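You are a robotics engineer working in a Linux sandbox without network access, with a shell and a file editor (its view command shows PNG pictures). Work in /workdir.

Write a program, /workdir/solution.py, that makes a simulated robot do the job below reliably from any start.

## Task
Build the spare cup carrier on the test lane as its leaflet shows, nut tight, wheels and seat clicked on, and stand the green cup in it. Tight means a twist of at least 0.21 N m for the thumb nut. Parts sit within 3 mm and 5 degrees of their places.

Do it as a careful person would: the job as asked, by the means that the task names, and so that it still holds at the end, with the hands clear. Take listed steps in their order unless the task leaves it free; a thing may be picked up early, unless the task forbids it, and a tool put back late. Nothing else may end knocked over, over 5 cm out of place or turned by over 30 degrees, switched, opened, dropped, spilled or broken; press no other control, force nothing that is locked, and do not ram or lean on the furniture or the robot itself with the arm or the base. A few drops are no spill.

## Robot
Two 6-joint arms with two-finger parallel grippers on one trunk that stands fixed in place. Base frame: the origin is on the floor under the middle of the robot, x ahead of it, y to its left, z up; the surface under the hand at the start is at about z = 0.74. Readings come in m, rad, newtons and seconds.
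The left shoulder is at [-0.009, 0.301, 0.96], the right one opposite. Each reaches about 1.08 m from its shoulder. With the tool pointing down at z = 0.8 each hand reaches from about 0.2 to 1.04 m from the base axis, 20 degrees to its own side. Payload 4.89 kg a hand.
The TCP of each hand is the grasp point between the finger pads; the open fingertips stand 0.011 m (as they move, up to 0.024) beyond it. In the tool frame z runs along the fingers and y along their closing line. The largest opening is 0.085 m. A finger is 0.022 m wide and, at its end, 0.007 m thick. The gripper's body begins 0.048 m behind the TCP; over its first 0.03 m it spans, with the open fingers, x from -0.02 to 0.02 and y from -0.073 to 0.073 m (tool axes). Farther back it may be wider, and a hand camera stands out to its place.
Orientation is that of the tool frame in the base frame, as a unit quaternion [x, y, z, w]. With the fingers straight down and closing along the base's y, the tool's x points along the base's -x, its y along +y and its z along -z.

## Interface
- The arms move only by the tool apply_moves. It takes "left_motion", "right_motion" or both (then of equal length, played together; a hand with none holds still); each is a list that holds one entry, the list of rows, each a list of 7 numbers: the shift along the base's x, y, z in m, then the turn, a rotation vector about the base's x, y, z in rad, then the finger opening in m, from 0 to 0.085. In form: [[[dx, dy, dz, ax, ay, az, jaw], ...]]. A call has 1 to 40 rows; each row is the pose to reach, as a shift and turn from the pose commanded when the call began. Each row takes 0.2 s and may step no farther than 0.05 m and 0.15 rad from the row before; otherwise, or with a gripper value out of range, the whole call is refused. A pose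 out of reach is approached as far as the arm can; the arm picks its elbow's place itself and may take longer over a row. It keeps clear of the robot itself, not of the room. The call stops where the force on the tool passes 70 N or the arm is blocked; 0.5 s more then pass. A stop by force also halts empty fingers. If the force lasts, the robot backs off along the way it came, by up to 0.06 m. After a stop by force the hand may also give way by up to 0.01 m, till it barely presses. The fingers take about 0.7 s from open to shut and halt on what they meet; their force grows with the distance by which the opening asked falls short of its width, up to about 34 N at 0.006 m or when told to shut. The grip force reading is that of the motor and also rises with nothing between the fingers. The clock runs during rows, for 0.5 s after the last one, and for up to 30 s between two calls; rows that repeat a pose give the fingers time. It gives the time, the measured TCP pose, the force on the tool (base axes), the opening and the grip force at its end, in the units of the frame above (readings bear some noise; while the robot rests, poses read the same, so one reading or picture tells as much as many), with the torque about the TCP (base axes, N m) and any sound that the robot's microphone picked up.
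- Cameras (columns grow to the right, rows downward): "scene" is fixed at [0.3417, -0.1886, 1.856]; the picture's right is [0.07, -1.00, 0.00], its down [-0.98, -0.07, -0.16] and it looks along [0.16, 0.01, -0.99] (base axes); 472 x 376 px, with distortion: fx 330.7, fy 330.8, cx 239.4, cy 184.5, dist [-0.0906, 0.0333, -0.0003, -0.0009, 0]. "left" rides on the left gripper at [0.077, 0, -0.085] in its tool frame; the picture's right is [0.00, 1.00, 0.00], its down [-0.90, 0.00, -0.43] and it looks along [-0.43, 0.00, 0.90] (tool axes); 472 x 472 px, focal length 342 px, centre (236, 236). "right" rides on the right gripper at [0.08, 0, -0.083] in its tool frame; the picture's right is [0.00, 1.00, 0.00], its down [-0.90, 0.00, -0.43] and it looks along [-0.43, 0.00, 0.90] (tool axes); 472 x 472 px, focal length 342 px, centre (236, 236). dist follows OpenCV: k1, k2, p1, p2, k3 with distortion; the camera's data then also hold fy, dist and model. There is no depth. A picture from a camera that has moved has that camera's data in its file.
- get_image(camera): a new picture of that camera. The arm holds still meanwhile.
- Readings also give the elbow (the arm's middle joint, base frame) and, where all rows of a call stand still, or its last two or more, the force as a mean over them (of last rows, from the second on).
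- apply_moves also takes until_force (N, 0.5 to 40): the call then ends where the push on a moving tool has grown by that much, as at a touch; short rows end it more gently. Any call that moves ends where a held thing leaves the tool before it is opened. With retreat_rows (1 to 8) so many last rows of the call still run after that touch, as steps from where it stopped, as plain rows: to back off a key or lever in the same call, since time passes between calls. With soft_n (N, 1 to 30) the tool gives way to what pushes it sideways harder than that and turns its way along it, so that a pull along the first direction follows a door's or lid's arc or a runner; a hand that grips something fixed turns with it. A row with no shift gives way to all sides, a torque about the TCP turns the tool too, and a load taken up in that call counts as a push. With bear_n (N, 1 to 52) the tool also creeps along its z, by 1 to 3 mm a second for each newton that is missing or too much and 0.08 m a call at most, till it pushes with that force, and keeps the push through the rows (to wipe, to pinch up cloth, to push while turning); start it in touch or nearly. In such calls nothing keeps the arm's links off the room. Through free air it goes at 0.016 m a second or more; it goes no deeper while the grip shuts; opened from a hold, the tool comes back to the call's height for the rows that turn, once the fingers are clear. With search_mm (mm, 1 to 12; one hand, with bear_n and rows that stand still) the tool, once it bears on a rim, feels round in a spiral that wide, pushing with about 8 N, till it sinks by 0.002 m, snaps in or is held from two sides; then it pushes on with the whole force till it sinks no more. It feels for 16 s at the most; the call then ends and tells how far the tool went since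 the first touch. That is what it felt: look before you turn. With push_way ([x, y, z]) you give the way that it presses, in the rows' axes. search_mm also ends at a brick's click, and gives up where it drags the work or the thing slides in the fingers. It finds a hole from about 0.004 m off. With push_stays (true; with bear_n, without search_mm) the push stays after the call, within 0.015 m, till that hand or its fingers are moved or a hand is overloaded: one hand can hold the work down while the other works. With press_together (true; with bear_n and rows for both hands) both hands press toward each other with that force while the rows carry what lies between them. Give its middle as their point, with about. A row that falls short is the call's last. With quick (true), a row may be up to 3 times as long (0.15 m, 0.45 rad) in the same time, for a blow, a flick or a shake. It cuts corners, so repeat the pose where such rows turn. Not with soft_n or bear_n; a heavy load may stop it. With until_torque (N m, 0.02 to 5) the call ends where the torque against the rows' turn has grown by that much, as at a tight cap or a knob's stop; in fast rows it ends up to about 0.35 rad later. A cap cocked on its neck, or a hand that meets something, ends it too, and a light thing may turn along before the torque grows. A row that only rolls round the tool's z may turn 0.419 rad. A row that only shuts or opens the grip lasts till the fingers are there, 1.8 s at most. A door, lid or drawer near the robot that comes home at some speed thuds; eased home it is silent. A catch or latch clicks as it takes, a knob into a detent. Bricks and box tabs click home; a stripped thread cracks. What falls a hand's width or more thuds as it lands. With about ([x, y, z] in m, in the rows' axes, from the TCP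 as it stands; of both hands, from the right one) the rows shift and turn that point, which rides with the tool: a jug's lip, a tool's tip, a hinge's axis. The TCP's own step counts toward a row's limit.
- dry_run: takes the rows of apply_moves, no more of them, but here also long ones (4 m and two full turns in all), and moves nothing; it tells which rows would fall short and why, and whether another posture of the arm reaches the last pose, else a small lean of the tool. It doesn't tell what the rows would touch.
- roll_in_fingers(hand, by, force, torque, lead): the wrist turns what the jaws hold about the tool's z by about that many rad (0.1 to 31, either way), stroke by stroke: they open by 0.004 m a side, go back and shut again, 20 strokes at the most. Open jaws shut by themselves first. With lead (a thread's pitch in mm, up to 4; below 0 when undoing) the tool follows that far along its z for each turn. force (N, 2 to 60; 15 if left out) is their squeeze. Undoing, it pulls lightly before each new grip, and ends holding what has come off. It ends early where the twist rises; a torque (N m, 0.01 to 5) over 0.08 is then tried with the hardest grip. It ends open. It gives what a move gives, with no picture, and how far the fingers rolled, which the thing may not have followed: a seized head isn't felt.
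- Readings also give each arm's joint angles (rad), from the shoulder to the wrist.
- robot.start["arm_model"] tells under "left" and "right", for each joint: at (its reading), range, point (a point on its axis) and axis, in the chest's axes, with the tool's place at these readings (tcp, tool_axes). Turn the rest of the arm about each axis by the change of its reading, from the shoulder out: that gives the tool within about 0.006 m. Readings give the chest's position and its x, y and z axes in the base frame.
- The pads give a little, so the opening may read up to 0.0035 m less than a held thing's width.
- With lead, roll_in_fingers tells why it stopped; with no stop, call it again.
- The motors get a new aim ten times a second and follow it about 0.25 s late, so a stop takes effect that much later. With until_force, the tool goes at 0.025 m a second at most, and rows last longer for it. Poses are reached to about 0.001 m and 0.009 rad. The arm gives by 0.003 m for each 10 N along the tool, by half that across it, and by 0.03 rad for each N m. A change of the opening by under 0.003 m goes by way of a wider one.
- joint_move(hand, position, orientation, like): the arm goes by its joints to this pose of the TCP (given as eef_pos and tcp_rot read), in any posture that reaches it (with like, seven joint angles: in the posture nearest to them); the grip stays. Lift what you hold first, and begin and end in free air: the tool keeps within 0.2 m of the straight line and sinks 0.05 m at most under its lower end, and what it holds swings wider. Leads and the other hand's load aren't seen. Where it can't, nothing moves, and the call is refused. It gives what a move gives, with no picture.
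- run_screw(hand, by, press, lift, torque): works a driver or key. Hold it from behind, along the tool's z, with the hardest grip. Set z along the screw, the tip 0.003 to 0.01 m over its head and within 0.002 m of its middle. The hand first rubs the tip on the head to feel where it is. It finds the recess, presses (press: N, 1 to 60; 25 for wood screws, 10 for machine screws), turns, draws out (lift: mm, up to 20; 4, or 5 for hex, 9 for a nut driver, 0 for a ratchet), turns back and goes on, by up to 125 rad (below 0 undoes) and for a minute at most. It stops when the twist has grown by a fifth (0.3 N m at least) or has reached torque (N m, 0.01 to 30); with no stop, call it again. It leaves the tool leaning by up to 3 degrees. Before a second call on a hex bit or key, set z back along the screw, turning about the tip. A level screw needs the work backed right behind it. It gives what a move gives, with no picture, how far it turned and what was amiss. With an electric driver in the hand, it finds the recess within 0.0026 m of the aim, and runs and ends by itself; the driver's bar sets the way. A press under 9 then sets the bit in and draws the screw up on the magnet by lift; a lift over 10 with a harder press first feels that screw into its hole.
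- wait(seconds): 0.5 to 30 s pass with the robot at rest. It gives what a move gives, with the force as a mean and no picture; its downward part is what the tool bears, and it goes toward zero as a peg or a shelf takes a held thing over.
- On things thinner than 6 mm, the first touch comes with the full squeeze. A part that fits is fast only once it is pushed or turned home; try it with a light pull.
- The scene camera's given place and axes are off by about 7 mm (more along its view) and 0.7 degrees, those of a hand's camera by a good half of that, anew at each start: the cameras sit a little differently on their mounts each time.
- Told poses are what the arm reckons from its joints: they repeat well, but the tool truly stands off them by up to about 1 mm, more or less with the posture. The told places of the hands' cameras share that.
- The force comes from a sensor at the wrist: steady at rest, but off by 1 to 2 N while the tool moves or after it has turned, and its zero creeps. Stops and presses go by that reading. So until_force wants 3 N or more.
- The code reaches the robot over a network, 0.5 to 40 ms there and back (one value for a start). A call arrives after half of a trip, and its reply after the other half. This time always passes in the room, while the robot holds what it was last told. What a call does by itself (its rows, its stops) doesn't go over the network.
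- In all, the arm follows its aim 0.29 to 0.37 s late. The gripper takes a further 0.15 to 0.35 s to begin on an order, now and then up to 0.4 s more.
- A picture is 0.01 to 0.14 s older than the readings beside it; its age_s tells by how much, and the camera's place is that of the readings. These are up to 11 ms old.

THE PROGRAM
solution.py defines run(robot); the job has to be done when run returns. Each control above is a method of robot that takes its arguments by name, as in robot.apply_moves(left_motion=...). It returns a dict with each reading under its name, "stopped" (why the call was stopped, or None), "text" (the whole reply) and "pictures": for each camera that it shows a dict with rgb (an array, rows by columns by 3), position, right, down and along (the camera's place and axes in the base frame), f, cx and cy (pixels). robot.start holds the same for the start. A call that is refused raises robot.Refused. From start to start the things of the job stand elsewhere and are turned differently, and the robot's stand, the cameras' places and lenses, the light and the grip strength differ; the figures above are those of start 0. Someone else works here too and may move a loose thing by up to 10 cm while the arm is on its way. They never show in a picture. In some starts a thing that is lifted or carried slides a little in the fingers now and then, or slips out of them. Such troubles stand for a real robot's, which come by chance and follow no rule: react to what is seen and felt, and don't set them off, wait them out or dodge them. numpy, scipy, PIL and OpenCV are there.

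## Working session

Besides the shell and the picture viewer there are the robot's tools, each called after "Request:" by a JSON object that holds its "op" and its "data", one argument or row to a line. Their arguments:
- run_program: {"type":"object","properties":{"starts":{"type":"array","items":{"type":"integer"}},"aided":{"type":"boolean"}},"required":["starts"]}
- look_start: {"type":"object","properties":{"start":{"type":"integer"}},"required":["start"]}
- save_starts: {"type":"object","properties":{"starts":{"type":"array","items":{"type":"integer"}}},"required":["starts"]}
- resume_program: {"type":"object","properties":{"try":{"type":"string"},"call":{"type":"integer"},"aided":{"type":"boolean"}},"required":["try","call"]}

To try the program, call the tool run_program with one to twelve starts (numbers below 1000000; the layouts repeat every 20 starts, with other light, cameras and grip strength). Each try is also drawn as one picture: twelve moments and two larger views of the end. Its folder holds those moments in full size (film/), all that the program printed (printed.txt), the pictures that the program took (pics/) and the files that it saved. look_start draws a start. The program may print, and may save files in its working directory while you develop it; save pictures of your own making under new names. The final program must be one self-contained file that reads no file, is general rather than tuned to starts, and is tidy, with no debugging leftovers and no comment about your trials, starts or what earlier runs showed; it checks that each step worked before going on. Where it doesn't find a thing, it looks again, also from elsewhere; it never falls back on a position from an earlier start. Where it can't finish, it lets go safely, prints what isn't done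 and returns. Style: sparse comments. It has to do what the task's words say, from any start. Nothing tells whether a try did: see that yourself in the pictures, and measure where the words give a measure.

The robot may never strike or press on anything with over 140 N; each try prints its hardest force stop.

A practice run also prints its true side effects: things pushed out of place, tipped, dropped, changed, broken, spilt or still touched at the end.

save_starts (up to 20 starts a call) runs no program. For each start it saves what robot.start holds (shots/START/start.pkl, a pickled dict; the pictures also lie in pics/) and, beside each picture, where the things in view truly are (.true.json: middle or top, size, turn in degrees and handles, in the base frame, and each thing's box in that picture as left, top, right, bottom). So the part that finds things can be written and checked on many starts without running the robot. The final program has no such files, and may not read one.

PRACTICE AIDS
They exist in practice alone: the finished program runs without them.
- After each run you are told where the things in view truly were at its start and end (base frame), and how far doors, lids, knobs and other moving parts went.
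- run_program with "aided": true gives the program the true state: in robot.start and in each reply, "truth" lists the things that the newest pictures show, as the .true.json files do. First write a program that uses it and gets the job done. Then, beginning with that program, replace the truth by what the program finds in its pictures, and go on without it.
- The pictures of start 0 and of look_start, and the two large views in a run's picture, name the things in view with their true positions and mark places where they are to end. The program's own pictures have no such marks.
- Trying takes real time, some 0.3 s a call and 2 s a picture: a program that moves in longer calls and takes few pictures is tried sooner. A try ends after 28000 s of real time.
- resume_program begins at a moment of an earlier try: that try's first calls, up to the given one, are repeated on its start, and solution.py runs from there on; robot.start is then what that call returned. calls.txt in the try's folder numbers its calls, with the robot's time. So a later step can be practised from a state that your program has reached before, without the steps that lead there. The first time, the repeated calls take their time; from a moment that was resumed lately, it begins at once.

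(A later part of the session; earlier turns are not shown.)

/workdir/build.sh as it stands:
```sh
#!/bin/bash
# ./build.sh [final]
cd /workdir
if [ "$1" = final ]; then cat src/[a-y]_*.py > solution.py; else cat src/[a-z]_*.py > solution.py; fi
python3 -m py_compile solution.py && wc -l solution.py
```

```bash
cd /workdir && cat src/i_job.py src/j_build.py src/y_run.py
```

```text
class Handler(Planner):
    """Picks parts up and sets them down."""

    def look_from(self, arm, pose):
        self.travel(arm, pose)
        return arm.look()

    def look_down_on(self, arm, thing, hover):
        """A picture from straight above the thing, with the tool turned about as it is at the hover."""
        jaw, top = arm.jaw, np.r_[thing.middle[:2], thing.points[:, 2].max()]
        like = attitude(swing_and_yaw(hover.R)[1], lean=0.31)
        view = self.look_at(arm, top, 0.15 + 0.6 * min(thing.shape.reach, 0.09), like, steer=0.6)
        arm.jaw = jaw
        return view

    def measure(self, thing, views):
        """Corrects a thing's pose; tells how well each picture shows it and how much higher than taken it seems."""
        shape, pose, others = thing.shape, thing.pose, self.around(thing)
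        grid = np.arange(-4, 4.1, 0.5) * MM if not thing.toppled else np.arange(-12, 12.1, 0.75) * MM  # it may roll
        shifts = np.array(list(itertools.product(grid, grid, [0])))
        start = pose.moved(shifts[support(shape, pose, views[:1], others, shifts).argmax()])
        seen = fit(shape, start, views, ASKEW if thing.askew else LEVEL, others, (5, 4, 3, 2, 2, 1.5), prior=pose)[0]
        thing.pose = seen if thing.askew else seen.at_height(pose.p[2])
        return [support(shape, seen, [view], others)[0] for view in views], seen.p[2] - pose.p[2]

    def check_way(self, way):
        """Looks over the stretch along which the part is to be carried."""
        middle, length = (way.start.p + way.goal.p) / 2, norm(way.goal.p - way.start.p)
        views = []
        if length > 0.17:
            with contextlib.suppress(Trouble):
                views.append(self.look_at(way.arm, middle, 0.18 + 0.5 * length))
        self.check_places(views, way.thing)

    def take_hold(self, way):
        """Looks closely at the part and closes the fingers on it."""
        arm, thing, grasp = way.arm, way.thing, way.grasp
        self.check_way(way)
        thing.pose, arm.jaw = way.start, grasp.wide
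        views = []
        for least in (0.27, 0.2):
            hover = self.hover(thing.pose * grasp.pose, [grasp.width])
            views.append(self.look_from(arm, hover) if views else self.look_down_on(arm, thing, hover))
            scores, rise = self.measure(thing, views)
            in_view = views[-1].sees(thing.points, self.around(thing)).mean() > 0.25
            if in_view and scores[-1] < least or abs(rise) > 7 * MM:
                raise Misplaced(thing)
        self.check_places(views, thing)
        tool = thing.pose * grasp.pose
        arm.move(straight(arm.aim, tool.at_height(arm.aim.p[2])))
        if arm.feel(tool, 5, step=4 * MM) and arm.pose.p[2] > tool.p[2] + 2 * MM:
            raise Misplaced(thing, 'or something near it stopped the fingers')
        arm.grip(grasp.width - 4.5 * MM if grasp.frail else 0)
        if abs(arm.width - grasp.width) > 3.5 * MM:
            width = arm.width
            arm.grip(grasp.wide)
            raise Misplaced(thing, f'was missed; the fingers closed to {width / MM:.0f} mm')
        held = arm.pose.inv() * thing.pose
        arm.take(thing, held.moved([0, grasp.pose.inv().p[1] - held.p[1], 0]))

    def lift(self, arm):
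        arm.withdraw(self.hover(arm.aim, [arm.width], arm.load_points, least=CLEARANCE))

    def check_hold(self, arm):
        """Looks how the part lies in the fingers; it may have slid down or turned between them."""
        view = arm.look()
        arm.check_grip()
        shape, held, axes = arm.load.shape, view.tool * arm.in_hand, spin(swing_and_yaw(view.tool.R)[1])
        grip, large = view.tool([0, 0, fingertip(arm.width) - 5 * MM]), arm.load.kind in LARGE

        def fitted(drops, turns):
            asides = range(-8, 9) if large else [0]
            shifts = np.array(list(itertools.product(asides, np.arange(-2.4, 2.5, 0.8), drops))) * MM @ axes.T
            swung = [Pose(grip, turn(angle * axes[:, 1])) * held.moved(-grip) for angle in np.radians(turns)]
            scores = np.array([support(shape, pose, [view], shifts=shifts) for pose in swung])
            which, shift = np.unravel_index(scores.argmax(), scores.shape)
            loose = [MM if large else 0.15 * MM, 0.7 * MM, 1.5 * MM, 0.02, 0.03 if large else 0.005, 0.02]
            pose = fit(shape, swung[which].moved(shifts[shift]), [view], loose, spans=(4, 3, 2, 2, 1.5), axes=axes)[0]
            return support(shape, pose, [view])[0], pose

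        score, pose = fitted(np.arange(-3.5, 1.1, 0.5), [0])
        other, slid = fitted(np.arange(-13, -3.9, 0.6), range(-12, 13, 4) if large else [0])
        has_slid = other > score + 0.12 and slid.p[2] < held.p[2] - 4 * MM
        arm.in_hand = view.tool.inv() * (slid if has_slid else pose.at_height(held.p[2]))
        return max(score, other)

    def lower(self, arm, goal):
        """Carries the part over the goal, lowers it and tells whether it touched."""
        self.travel(arm, self.hover(goal * arm.in_hand.inv(), [arm.width], arm.load_points).moved(SLIDE * UP))
        self.check_hold(arm)
        tool = goal * arm.in_hand.inv()
        arm.move(straight(arm.aim, tool.at_height(arm.aim.p[2])))
        return arm.feel(tool.moved(-7 * MM * UP), 8)

    def let_go(self, arm, grasp):
        arm.unload()
        arm.grip(min(max(grasp.ajar, arm.width + 4 * MM), OPEN))
        if grasp.frail:
            arm.feel(arm.aim * Pose(-0.035 * UP), 6, step=4 * MM)
        self.clear(arm)

    def clear(self, arm):
        arm.withdraw(self.hover(arm.aim, [arm.width, OPEN], least=0))
        arm.jaw = OPEN

    def set_down(self, arm, grasp, goal):
        thing = arm.load
        if not self.lower(arm, goal):
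            arm.feel(arm.aim.moved(-15 * MM * UP), 6)
        arm.check_grip()
        if arm.load_above(goal) > 12 * MM:
            raise Trouble(f'the {thing.kind} did not come down on the table')
        self.let_go(arm, grasp)
        thing.pose, thing.askew = goal, False

    def shift(self, way):
        self.take_hold(way)
        self.lift(way.arm)
        self.set_down(way.arm, way.grasp, way.goal)

    def put_back(self, way):
        """Frees the hand of a part that it still holds, at the spot that the part came from or at another."""
        arm, thing = way.arm, way.thing
        for spot in [way.start][thing.askew:] + self.free_spots(thing)[:16:4]:
            tools = ((same, same.moved(SLIDE * UP) * arm.in_hand.inv()) for same in same_poses(thing, spot))
            places = [same for same, tool in tools if self.relief.admits(arm, tool, way.grasp.ajar) is not None]
            if places and arm.holds:
                try:
                    self.lift(arm)
                    return self.set_down(arm, way.grasp, min(places, key=lambda p: angle_between(p.R, way.start.R)))
                except Trouble as trouble:
                    print(trouble)


class Step:
    """A part and its place in the frame of the thing that takes it; slack is how high it may seem when in (mm)."""

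    def __init__(self, kind, holder, at, slack, clicks=False):
        self.kind, self.holder, self.clicks = kind, holder, clicks
        self.at, self.slack = np.array(at) * MM, slack * MM

    def place(self, holder):
        return Pose(holder.pose.p + spin(holder.pose.yaw) @ self.at, spin(holder.pose.yaw))

    def has_dropped_in(self, thing, goal):
        """Whether a part that left the fingers lies just where it belongs and needs nothing more."""
        aligned = thing.shape.round or abs(wrap(thing.pose.yaw - goal.yaw, np.pi)) < 0.05
        there = norm(thing.pose.p - goal.p) < 2.5 * MM and thing.pose.tilt < 0.06 and aligned
        return there and not self.clicks and self.kind != 'nut'


STEPS = [
    Step('clamp', 'lane', (0, 0, 14.4), 3.4),
    Step('sled', 'clamp', (0, 0, 10.1), 6),
    *[Step('wheel', 'sled', (x, y, 6.9), 5, clicks=True) for x, y in CORNERS],
    Step('seal', 'sled', (0, 0, 6.3), 8),
    Step('drum', 'sled', (0, 0, 11.6), 6),
    Step('nut', 'sled', (0, 0, 29.5), 3),
    *[Step('weight', 'clamp', (33 * s, 0, 25.9), 6) for s in SIDES],
    *[Step('slug', 'drum', (0, 38 * s, 4.2), 3.4) for s in SIDES],
    Step('seat', 'drum', (0, 0, 32.7), 3.4, clicks=True),
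    Step('cup', 'seat', (0, 0, 10.2), 7),
]
THREAD_LENGTH, THREAD_PITCH = 7 * MM, 1.25
NUT_TORQUES = (0.3, 0.3, 0.3, 0.27, 0.25, 0.235)  # N m, less each time that the fingers may have slipped first


class Builder(Handler):
    """Puts the carrier together."""

    def part(self, kind):
        return next(thing for thing in self.things if thing.kind == kind)

    def inspect(self, arm, thing, hover):
        views = [self.look_down_on(arm, thing, hover), self.look_from(arm, hover)]
        scores, rise = self.measure(thing, views)
        return max(scores) > 0.3, rise

    def insert(self, step, arm, goal):
        """Lowers the part into its place, feeling round for it and pushing it home where that is needed."""
        snaps = arm.snaps

        def is_in(slack):
            return arm.snaps > snaps if step.clicks else abs(arm.load_above(goal)) < slack

        for reach in (4, 6):
            self.lower(arm, goal)
            if arm.holds and not is_in(0) and arm.load_above(goal) > 0.65 * step.slack:
                arm.press(12, search_mm=reach)
            for force in (20, 32) if step.clicks else ():
                if arm.holds and not is_in(0) and abs(arm.load_above(goal)) < step.slack:
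                    arm.press(force)
            if is_in(step.slack):
                arm.load.askew = False
                return
            arm.check_grip()
            if step.kind in ('wheel', 'nut') and arm.load.has_fallen and arm.load_above(goal) < step.slack:
                raise UpsideDown(f'the {step.kind} does not take hold, so it will be turned over')
            self.lift(arm)
        raise Trouble(f'the {step.kind} does not go into its place')

    def tighten(self, arm, goal, torques):
        """Runs the held nut down its thread; tells whether it got tight and how far above its place it ended."""
        nut, in_hand = arm.load, arm.in_hand
        arm.unload()
        for torque in torques:
            arm.screw(25, THREAD_PITCH, torque=torque)
            nut.pose = arm.pose * in_hand
            if arm.stopped or nut.pose.p[2] < goal.p[2] - 3 * MM:
                break
        tight, high = 'torque asked for' in arm.stopped, nut.pose.p[2] - goal.p[2]
        nut.pose = goal.moved(max(high, 0) * UP)
        self.clear(arm)
        return tight, high

    def screw_down(self, step, way, goal, hover):
        arm, nut = way.arm, way.thing
        arm.advance = 0
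        for attempt in range(3):
            tight, high = self.tighten(arm, goal, NUT_TORQUES[2 * attempt:])
            # The fingers creep up the nut as they turn it, so the turns count as much as the hand's height.
            if tight and (high + max(THREAD_LENGTH - arm.advance, 0)) / 2 < step.slack:
                return
            nut.pose = goal.moved(THREAD_LENGTH / 2 * UP)
            seen, rise = self.inspect(arm, nut, hover.moved(0.01 * UP))
            if not seen and not tight:
                raise Misplaced(nut, 'is not on its thread')
            if attempt < 2:
                self.take_hold(Transfer(0, arm, nut, way.grasp, nut.pose.moved(seen * rise * UP), goal))
                if tight:
                    arm.screw(-2 * np.pi, THREAD_PITCH)
        raise Failure('the nut does not get tight in its place')

    def sits(self, step, arm, thing, goal, hover):
        for raised in (0.02, 0.05):
            thing.pose = goal
            seen, rise = self.inspect(arm, thing, hover.moved(raised * UP))
            if seen and abs(rise) < step.slack and norm(thing.pose.p - goal.p) < 3.5 * MM:
                return True
        return False

    def skew(self, views):
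        """How far the carrier is turned against the lane, judged by its wheels; zero if they do not show."""
        shape, others = SHAPES['four wheels'], [self.part('drum').body]
        straight_on = Pose(self.part('sled').pose.p, self.lane.pose.R)
        shifts = np.array(list(itertools.product(range(-3, 4), range(-3, 4), [0]))) * MM
        poses = [straight_on.spun(yaw) for yaw in np.radians(np.arange(-4, 4.1, 0.5))]
        scores = np.array([support(shape, pose, views, others, shifts) for pose in poses])
        which, shift = np.unravel_index(scores.argmax(), scores.shape)
        pose = fit(shape, poses[which].moved(shifts[shift]), views, LEVEL, others)[0]
        return wrap(pose.yaw - straight_on.yaw) * (support(shape, pose, views, others)[0] > 0.25)

    def straighten(self, arm, hover):
        """Turns the carrier back in line with the lane, as the nut drags it round within its play."""
        drum, like = self.part('drum'), attitude(swing_and_yaw(hover.R)[1], lean=0.31)
        for _ in range(2):
            views = []
            for _ in range(2):
                views.append(self.look_at(arm, drum.middle, 0.23, like, unlike=views))
            skew = self.skew(views)
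            way = abs(skew) > np.radians(1) and self.plan([drum], drum.pose, WALL_GRASPS)
            if not way:
                return
            arm = way.arm
            try:
                self.take_hold(way)
                arm.move([Pose(drum.pose.p, spin(-skew * k)) * arm.aim.moved(-drum.pose.p) for k in (0.3, 0.6, 1)])
            finally:
                if arm.load:
                    self.let_go(arm, way.grasp)
                self.clear(arm)

    def put_in(self, step, way):
        arm, thing, grasp, holder = way.arm, way.thing, way.grasp, self.part(step.holder)
        self.engage(arm)
        arm.jaw = OPEN
        hover = self.hover(way.goal * grasp.pose, [grasp.width, OPEN], grasp.pose.inv()(thing.shape.points))
        yaw = way.goal.yaw - holder.pose.yaw
        if not self.inspect(arm, holder, hover)[0]:
            raise Trouble(f'the {holder.kind} is not seen in its place')
        goal = step.place(holder).spun(yaw)
        self.take_hold(way)
        self.lift(arm)
        if step.kind == 'nut':
            self.insert(step, arm, goal.moved(THREAD_LENGTH * UP))
            self.screw_down(step, way, goal, hover)
        else:
            self.insert(step, arm, goal)
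            self.let_go(arm, grasp)
            thing.pose = goal
            if not step.clicks and not self.sits(step, arm, thing, goal, hover):
                raise Misplaced(thing, 'is not seen in its place')
        thing.fixed = True
        if step.kind == 'nut':
            try:
                self.straighten(arm, hover)
            except Trouble as trouble:
                print(trouble)

    def recover(self, way, trouble):
        """Frees the hand after a trouble and finds the part again if it is lost."""
        arm, thing = way.arm, way.thing
        lost = trouble.thing if isinstance(trouble, Misplaced) else None
        if arm.holds:
            self.put_back(way)
        if arm.holds:
            raise Failure(f'the {thing.kind} cannot be set down')
        if arm.load:
            arm.unload()
            lost, thing.has_fallen = thing, True
        elif isinstance(trouble, UpsideDown):
            thing.pose = thing.pose * thing.shape.end_for_end
        if self.active is arm:
            self.clear(arm)
        if lost:
            self.find_again(lost)

    def choose(self, spare, goal, tried):
        """The next transfer and what to do with it; a part that lies astray comes first, as it may be in the way."""
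        kind = spare[0].kind
        choices = [grasp for grasp in GRASPS[kind] if grasp.axial or kind != 'nut']
        astray = [thing for thing in spare if thing.toppled or thing.askew]
        for group in (astray, [thing for thing in spare if thing not in astray]):
            if way := self.plan([thing for thing in group if not thing.toppled], goal, choices, tried):
                return way, True
            for thing in group:
                if way := self.plan_detour(thing, goal, choices, tried):
                    return way, False
        return None, False

    def install(self, step):
        tried, doubted = [], False
        for _ in range(20):
            spare = [thing for thing in self.things if thing.kind == step.kind and not thing.fixed]
            goal = step.place(self.part(step.holder))
            for thing in spare:
                if step.has_dropped_in(thing, goal):
                    thing.fixed, thing.askew, thing.pose = True, False, Pose([*thing.pose.p[:2], goal.p[2]], goal.R)
                    return
            way, to_goal = self.choose(spare, goal, tried)
            if way is None:
                if doubted:
                    raise Failure(f'there is no way to grip the {step.kind}')
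                doubted = True
                for thing in spare:
                    self.find_again(thing)
                continue
            try:
                if to_goal:
                    self.put_in(step, way)
                else:
                    self.shift(way)
            except Trouble as trouble:
                print(trouble)
                tried.append(way.start.R @ way.grasp.pose.R)
                self.recover(way, trouble)
            if way.thing.fixed:
                return
        raise Failure(f'the {step.kind} could not be put in its place')

    def build(self, steps):
        """Does the steps in their order and strikes each off the list once it is done."""
        self.survey()
        self.find_parts()
        while steps:
            self.install(steps[0])
            steps.pop(0)

    def retire(self):
        """Sets down what a hand still holds and takes the hand out of the way."""
        arm = self.active
        if arm and arm.holds:
            arm.feel(arm.aim.moved(-0.25 * UP), 5, step=5 * MM)
            arm.unload()
            arm.grip(min(arm.width + 6 * MM, OPEN))
        if arm:
            self.clear(arm)
            self.park(arm)


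def run(robot):
    builder, steps = Builder(robot), list(STEPS)
    for phase in (lambda: builder.build(steps), builder.retire):
        try:
            phase()
        except Exception as problem:  # whatever it is, the hand still has to let go and leave
            print(f'stopped by {type(problem).__name__}: {problem}')
    if steps:
        print('not done:', ', '.join(step.kind for step in steps))
    else:
        print('the carrier is built and the cup stands in it')
```

```bash
cd /workdir && cp -r src src_039 && ./build.sh final && cp solution.py final_040.py && awk 'length>120' solution.py | wc -l && grep -nE "open\(|pickle|truth|debug|import os|STATE" solution.py; python3 -m pyflakes solution.py 2>&1 | head
```

```text
2001 solution.py
0
python3.13: No module named pyflakes
```

Request:
{"op": "run_program", "data": {
  "starts": [78,79,80,81,83,84]
}}

```text
start 78: the program ran to its end; ended at 910 s after 439 calls; force stops 0; side effects: none; picture: runs/040_start78/film.png
truly, at the start (base frame, m): belt clamp middle [0.551, -0.509, 0.761], turned 141.0 degrees; carrier sled middle [0.538, 0.195, 0.761], turned 77.0 degrees; drum seal middle [0.76, -0.032, 0.752], turned -80.0 degrees; carrier drum middle [0.724, 0.185, 0.759], turned -57.0 degrees; ballast weight middle [0.47, -0.441, 0.751], turned -12.0 degrees; sensor slug middle [0.68, -0.419, 0.753], turned 133.0 degrees; ballast weight middle [0.609, -0.285, 0.751], turned 119.0 degrees; sensor slug middle [0.75, -0.392, 0.753], turned -146.0 degrees; test cup middle [0.785, -0.47, 0.793], turned -100.0 degrees; guide wheel middle [0.728, -0.337, 0.747], turned 87.0 degrees; guide wheel middle [0.577, -0.389, 0.747], turned -131.0 degrees; guide wheel middle [0.452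, -0.201, 0.747], turned -52.0 degrees; guide wheel middle [0.377, -0.177, 0.747], turned 142.0 degrees; thumb nut middle [0.668, -0.354, 0.747], turned 125.0 degrees; cup seat middle [0.759, -0.217, 0.754], turned 99.0 degrees; seal rest middle [0.76, -0.032, 0.745], turned -80.0 degrees
truly, at the end (base frame, m): carrier sled middle [0.632, -0.089, 0.785], turned 92.0 degrees; drum seal middle [0.632, -0.088, 0.774], turned 38.0 degrees; carrier drum middle [0.632, -0.089, 0.795], turned -88.0 degrees; ballast weight middle [0.633, -0.122, 0.791], turned 136.0 degrees; test cup middle [0.632, -0.089, 0.872], turned -70.0 degrees; guide wheel middle [0.684, -0.147, 0.779], turned 103.0 degrees; guide wheel middle [0.584, -0.15, 0.779], turned -107.0 degrees; guide wheel middle [0.68, -0.027, 0.779], turned -44.0 degrees; guide wheel middle [0.58, -0.03, 0.779], turned 152.0 degrees; cup seat middle [0.632, -0.089, 0.823], turned 115.0 degrees; orange valve cap middle [0.562, 0.42, 0.756], turned 90.0 degrees; yellow valve cap middle [0.562, 0.48, 0.756], turned 90.0 degrees; red valve cap middle [0.562, 0.54, 0.756], turned 90.0 degrees
the carrier is built and the cup stands in it

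start 79: the program ran to its end; ended at 911 s after 436 calls; force stops 0; side effects: none; picture: runs/040_start79/film.png
truly, at the start (base frame, m): belt clamp middle [0.647, -0.382, 0.761], turned -179.0 degrees; carrier sled middle [0.626, 0.059, 0.761], turned 7.0 degrees; drum seal middle [0.781, -0.059, 0.752], turned -90.0 degrees; carrier drum middle [0.727, 0.207, 0.759], turned 178.0 degrees; ballast weight middle [0.543, -0.17, 0.751], turned -171.0 degrees; sensor slug middle [0.498, -0.179, 0.753], turned -96.0 degrees; ballast weight middle [0.529, -0.378, 0.751], turned -11.0 degrees; sensor slug middle [0.41, -0.442, 0.753], turned 52.0 degrees; test cup middle [0.738, -0.525, 0.793], turned 45.0 degrees; guide wheel middle [0.603, -0.431, 0.747], turned 45.0 degrees; guide wheel middle [0.806, -0.414, 0.747], turned 74.0 degrees; guide wheel middle [0.555, -0.457, 0.747], turned -82.0 degrees; guide wheel middle [0.534, -0.563, 0.747], turned -148.0 degrees; thumb nut middle [0.534, -0.3, 0.747], turned -54.0 degrees; cup seat middle [0.765, -0.246, 0.754], turned 85.0 degrees; seal rest middle [0.781, -0.059, 0.745], turned -90.0 degrees
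truly, at the end (base frame, m): belt clamp middle [0.632, -0.14, 0.775], turned -90.0 degrees; carrier sled middle [0.632, -0.139, 0.785], turned -90.0 degrees; carrier drum middle [0.632, -0.14, 0.795], turned 90.0 degrees; ballast weight middle [0.632, -0.172, 0.791], turned -90.0 degrees; sensor slug middle [0.595, -0.14, 0.793], turned -86.0 degrees; ballast weight middle [0.633, -0.108, 0.791], turned -177.0 degrees; test cup middle [0.633, -0.14, 0.872], turned 74.0 degrees; guide wheel middle [0.582, -0.199, 0.779], turned 67.0 degrees; guide wheel middle [0.583, -0.079, 0.779], turned 103.0 degrees; guide wheel middle [0.683, -0.08, 0.779], turned -44.0 degrees; guide wheel middle [0.682, -0.2, 0.779], turned -104.0 degrees; thumb nut middle [0.632, -0.139, 0.801], turned -61.0 degrees; cup seat middle [0.632, -0.14, 0.823], turned 91.0 degrees; orange valve cap middle [0.562, 0.37, 0.756], turned 90.0 degrees; yellow valve cap middle [0.562, 0.43, 0.756], turned 90.0 degrees; red valve cap middle [0.562, 0.49, 0.756], turned 90.0 degrees
the carrier is built and the cup stands in it

start 80: the program ran to its end; ended at 918 s after 431 calls; force stops 0; side effects: none; picture: runs/040_start80/film.png
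truly, at the start (base frame, m): belt clamp middle [0.518, -0.437, 0.761], turned 54.0 degrees; carrier sled middle [0.383, 0.128, 0.761], turned -124.0 degrees; drum seal middle [0.723, -0.013, 0.752], turned -83.0 degrees; carrier drum middle [0.74, 0.245, 0.759], turned -139.0 degrees; ballast weight middle [0.496, -0.138, 0.751], turned -125.0 degrees; sensor slug middle [0.595, -0.409, 0.753], turned 137.0 degrees; ballast weight middle [0.429, -0.435, 0.751], turned 8.0 degrees; sensor slug middle [0.359, -0.475, 0.753], turned 48.0 degrees; test cup middle [0.704, -0.361, 0.793], turned 147.0 degrees; guide wheel middle [0.866, -0.394, 0.747], turned -52.0 degrees; guide wheel middle [0.392, -0.042, 0.747], turned 163.0 degrees; guide wheel middle [0.713, -0.475, 0.747], turned 23.0 degrees; guide wheel middle [0.819, -0.353, 0.747], turned -7.0 degrees; thumb nut middle [0.445, -0.27, 0.747], turned 50.0 degrees; cup seat middle [0.712, -0.187, 0.754], turned 93.0 degrees; seal rest middle [0.723, -0.013, 0.745], turned -83.0 degrees
truly, at the end (base frame, m): belt clamp middle [0.582, -0.089, 0.775], turned 89.0 degrees; carrier sled middle [0.582, -0.089, 0.785], turned -90.0 degrees; carrier drum middle [0.582, -0.089, 0.795], turned -90.0 degrees; ballast weight middle [0.583, -0.056, 0.791], turned -44.0 degrees; test cup middle [0.582, -0.089, 0.872], turned 178.0 degrees; guide wheel middle [0.632, -0.149, 0.779], turned -30.0 degrees; guide wheel middle [0.532, -0.149, 0.779], turned 148.0 degrees; guide wheel middle [0.532, -0.029, 0.779], turned 8.0 degrees; guide wheel middle [0.632, -0.029, 0.779], turned 15.0 degrees; thumb nut middle [0.582, -0.089, 0.801], turned 43.0 degrees; cup seat middle [0.582, -0.089, 0.823], turned 99.0 degrees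; orange valve cap middle [0.512, 0.42, 0.756], turned 90.0 degrees; yellow valve cap middle [0.512, 0.48, 0.756], turned 90.0 degrees; pilot lens middle [0.607, 0.42, 0.751], turned 90.0 degrees; diffuser middle [0.607, 0.49, 0.753], turned 90.0 degrees
the carrier is built and the cup stands in it

start 81: the program ran to its end; ended at 1239 s after 559 calls; force stops 0; side effects: none; picture: runs/040_start81/film.png
truly, at the start (base frame, m): belt clamp middle [0.422, -0.422, 0.761], turned -164.0 degrees; carrier sled middle [0.63, 0.077, 0.761], turned 51.0 degrees; drum seal middle [0.808, -0.09, 0.752], turned -88.0 degrees; carrier drum middle [0.868, 0.167, 0.759], turned 1.0 degrees; ballast weight middle [0.583, -0.361, 0.751], turned -28.0 degrees; sensor slug middle [0.588, -0.538, 0.753], turned -20.0 degrees; ballast weight middle [0.982, -0.435, 0.751], turned 115.0 degrees; sensor slug middle [0.52, -0.337, 0.753], turned -76.0 degrees; test cup middle [0.885, -0.434, 0.793], turned -99.0 degrees; guide wheel middle [0.525, -0.147, 0.747], turned -72.0 degrees; guide wheel middle [0.766, -0.406, 0.747], turned -107.0 degrees; guide wheel middle [0.606, -0.295, 0.747], turned -139.0 degrees; guide wheel middle [0.836, -0.541, 0.747], turned -165.0 degrees; thumb nut middle [0.663, -0.498, 0.747], turned -59.0 degrees; cup seat middle [0.822, -0.245, 0.754], turned 90.0 degrees; seal rest middle [0.808, -0.09, 0.745], turned -88.0 degrees
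truly, at the end (base frame, m): belt clamp middle [0.682, -0.139, 0.776], turned -90.0 degrees; carrier sled middle [0.683, -0.139, 0.785], turned 90.0 degrees; carrier drum middle [0.683, -0.139, 0.795], turned -90.0 degrees; test cup middle [0.684, -0.137, 0.872], turned -84.0 degrees; guide wheel middle [0.733, -0.079, 0.779], turned -61.0 degrees; guide wheel middle [0.633, -0.079, 0.779], turned -77.0 degrees; guide wheel middle [0.633, -0.199, 0.779], turned -130.0 degrees; guide wheel middle [0.733, -0.199, 0.779], turned 44.0 degrees; cup seat middle [0.683, -0.139, 0.823], turned 99.0 degrees; orange valve cap middle [0.612, 0.37, 0.756], turned 90.0 degrees; yellow valve cap middle [0.612, 0.43, 0.756], turned 90.0 degrees; red valve cap middle [0.612, 0.49, 0.756], turned 90.0 degrees
the right arm finds no free way
the slug does not go into its place
the slug is not where it was seen
the carrier is built and the cup stands in it

start 83: the program ran to its end; ended at 934 s after 436 calls; force stops 0; side effects: none; picture: runs/040_start83/film.png
truly, at the start (base frame, m): belt clamp middle [0.479, -0.467, 0.761], turned -6.0 degrees; carrier sled middle [0.566, 0.181, 0.761], turned -172.0 degrees; drum seal middle [0.809, 0.033, 0.752], turned -120.0 degrees; carrier drum middle [0.767, 0.203, 0.759], turned -176.0 degrees; ballast weight middle [0.571, 0.025, 0.751], turned -25.0 degrees; sensor slug middle [0.91, -0.436, 0.753], turned -151.0 degrees; ballast weight middle [0.618, -0.426, 0.751], turned -49.0 degrees; sensor slug middle [0.573, -0.584, 0.753], turned 37.0 degrees; test cup middle [0.565, -0.276, 0.793], turned 53.0 degrees; guide wheel middle [0.821, -0.558, 0.747], turned -132.0 degrees; guide wheel middle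 [0.693, -0.407, 0.747], turned -83.0 degrees; guide wheel middle [0.669, -0.362, 0.747], turned 171.0 degrees; guide wheel middle [0.713, -0.548, 0.747], turned 84.0 degrees; thumb nut middle [0.555, -0.157, 0.747], turned 179.0 degrees; cup seat middle [0.8, -0.29, 0.754], turned 102.0 degrees; seal rest middle [0.809, 0.033, 0.745], turned -120.0 degrees
truly, at the end (base frame, m): belt clamp middle [0.682, -0.14, 0.775], turned 90.0 degrees; carrier sled middle [0.682, -0.14, 0.785], turned 91.0 degrees; carrier drum middle [0.682, -0.14, 0.795], turned 90.0 degrees; ballast weight middle [0.683, -0.106, 0.791], turned -33.0 degrees; test cup middle [0.682, -0.14, 0.872], turned 69.0 degrees; guide wheel middle [0.633, -0.201, 0.779], turned 139.0 degrees; guide wheel middle [0.632, -0.081, 0.779], turned -51.0 degrees; guide wheel middle [0.732, -0.08, 0.779], turned -166.0 degrees; guide wheel middle [0.733, -0.2, 0.779], turned 133.0 degrees; thumb nut middle [0.682, -0.14, 0.801], turned 169.0 degrees; cup seat middle [0.682, -0.14, 0.823], turned 119.0 degrees; orange valve cap middle [0.612, 0.37, 0.756], turned 90.0 degrees; yellow valve cap middle [0.612, 0.43, 0.756], turned 90.0 degrees; red valve cap middle [0.612, 0.49, 0.756], turned 90.0 degrees
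the wheel is not where it was seen
the carrier is built and the cup stands in it

start 84: the program ran to its end; ended at 322 s after 124 calls; force stops 0; side effects: none; picture: runs/040_start84/film.png
truly, at the start (base frame, m): belt clamp middle [0.625, -0.575, 0.761], turned -16.0 degrees; carrier sled middle [0.459, 0.014, 0.761], turned 83.0 degrees; drum seal middle [0.708, -0.097, 0.752], turned -91.0 degrees; carrier drum middle [0.688, 0.175, 0.759], turned 167.0 degrees; ballast weight middle [0.55, -0.346, 0.751], turned -65.0 degrees; sensor slug middle [0.382, -0.415, 0.753], turned 6.0 degrees; ballast weight middle [0.489, -0.465, 0.751], turned 162.0 degrees; sensor slug middle [0.427, -0.124, 0.753], turned -68.0 degrees; test cup middle [0.714, -0.48, 0.793], turned 19.0 degrees; guide wheel middle [0.379, -0.491, 0.747], turned -97.0 degrees; guide wheel middle [0.314, -0.518, 0.747], turned 49.0 degrees; guide wheel middle [0.527, -0.27, 0.747], turned 157.0 degrees; guide wheel middle [0.57, -0.446, 0.747], turned 121.0 degrees; thumb nut middle [0.495, -0.321, 0.747], turned -115.0 degrees; cup seat middle [0.707, -0.297, 0.754], turned 73.0 degrees; seal rest middle [0.708, -0.097, 0.745], turned -91.0 degrees
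truly, at the end (base frame, m): belt clamp middle [0.625, -0.575, 0.761], turned -16.0 degrees; carrier sled middle [0.459, 0.014, 0.761], turned 83.0 degrees; drum seal middle [0.708, -0.097, 0.752], turned -91.0 degrees; carrier drum middle [0.688, 0.175, 0.759], turned 167.0 degrees; ballast weight middle [0.55, -0.346, 0.751], turned -65.0 degrees; sensor slug middle [0.382, -0.415, 0.753], turned 6.0 degrees; ballast weight middle [0.489, -0.465, 0.751], turned 162.0 degrees; sensor slug middle [0.427, -0.124, 0.753], turned -68.0 degrees; test cup middle [0.714, -0.48, 0.793], turned 19.0 degrees; guide wheel middle [0.379, -0.491, 0.747], turned -97.0 degrees; guide wheel middle [0.314, -0.518, 0.747], turned 49.0 degrees; guide wheel middle [0.527, -0.27, 0.747], turned 157.0 degrees; guide wheel middle [0.57, -0.446, 0.747], turned 121.0 degrees; thumb nut middle [0.495, -0.321, 0.747], turned -115.0 degrees; cup seat middle [0.707, -0.297, 0.754], turned 73.0 degrees; orange valve cap middle [0.512, 0.37, 0.756], turned 90.0 degrees
stopped by Failure: there is no way to grip the clamp
not done: clamp, sled, wheel, wheel, wheel, wheel, seal, drum, nut, weight, weight, slug, slug, seat, cup
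```

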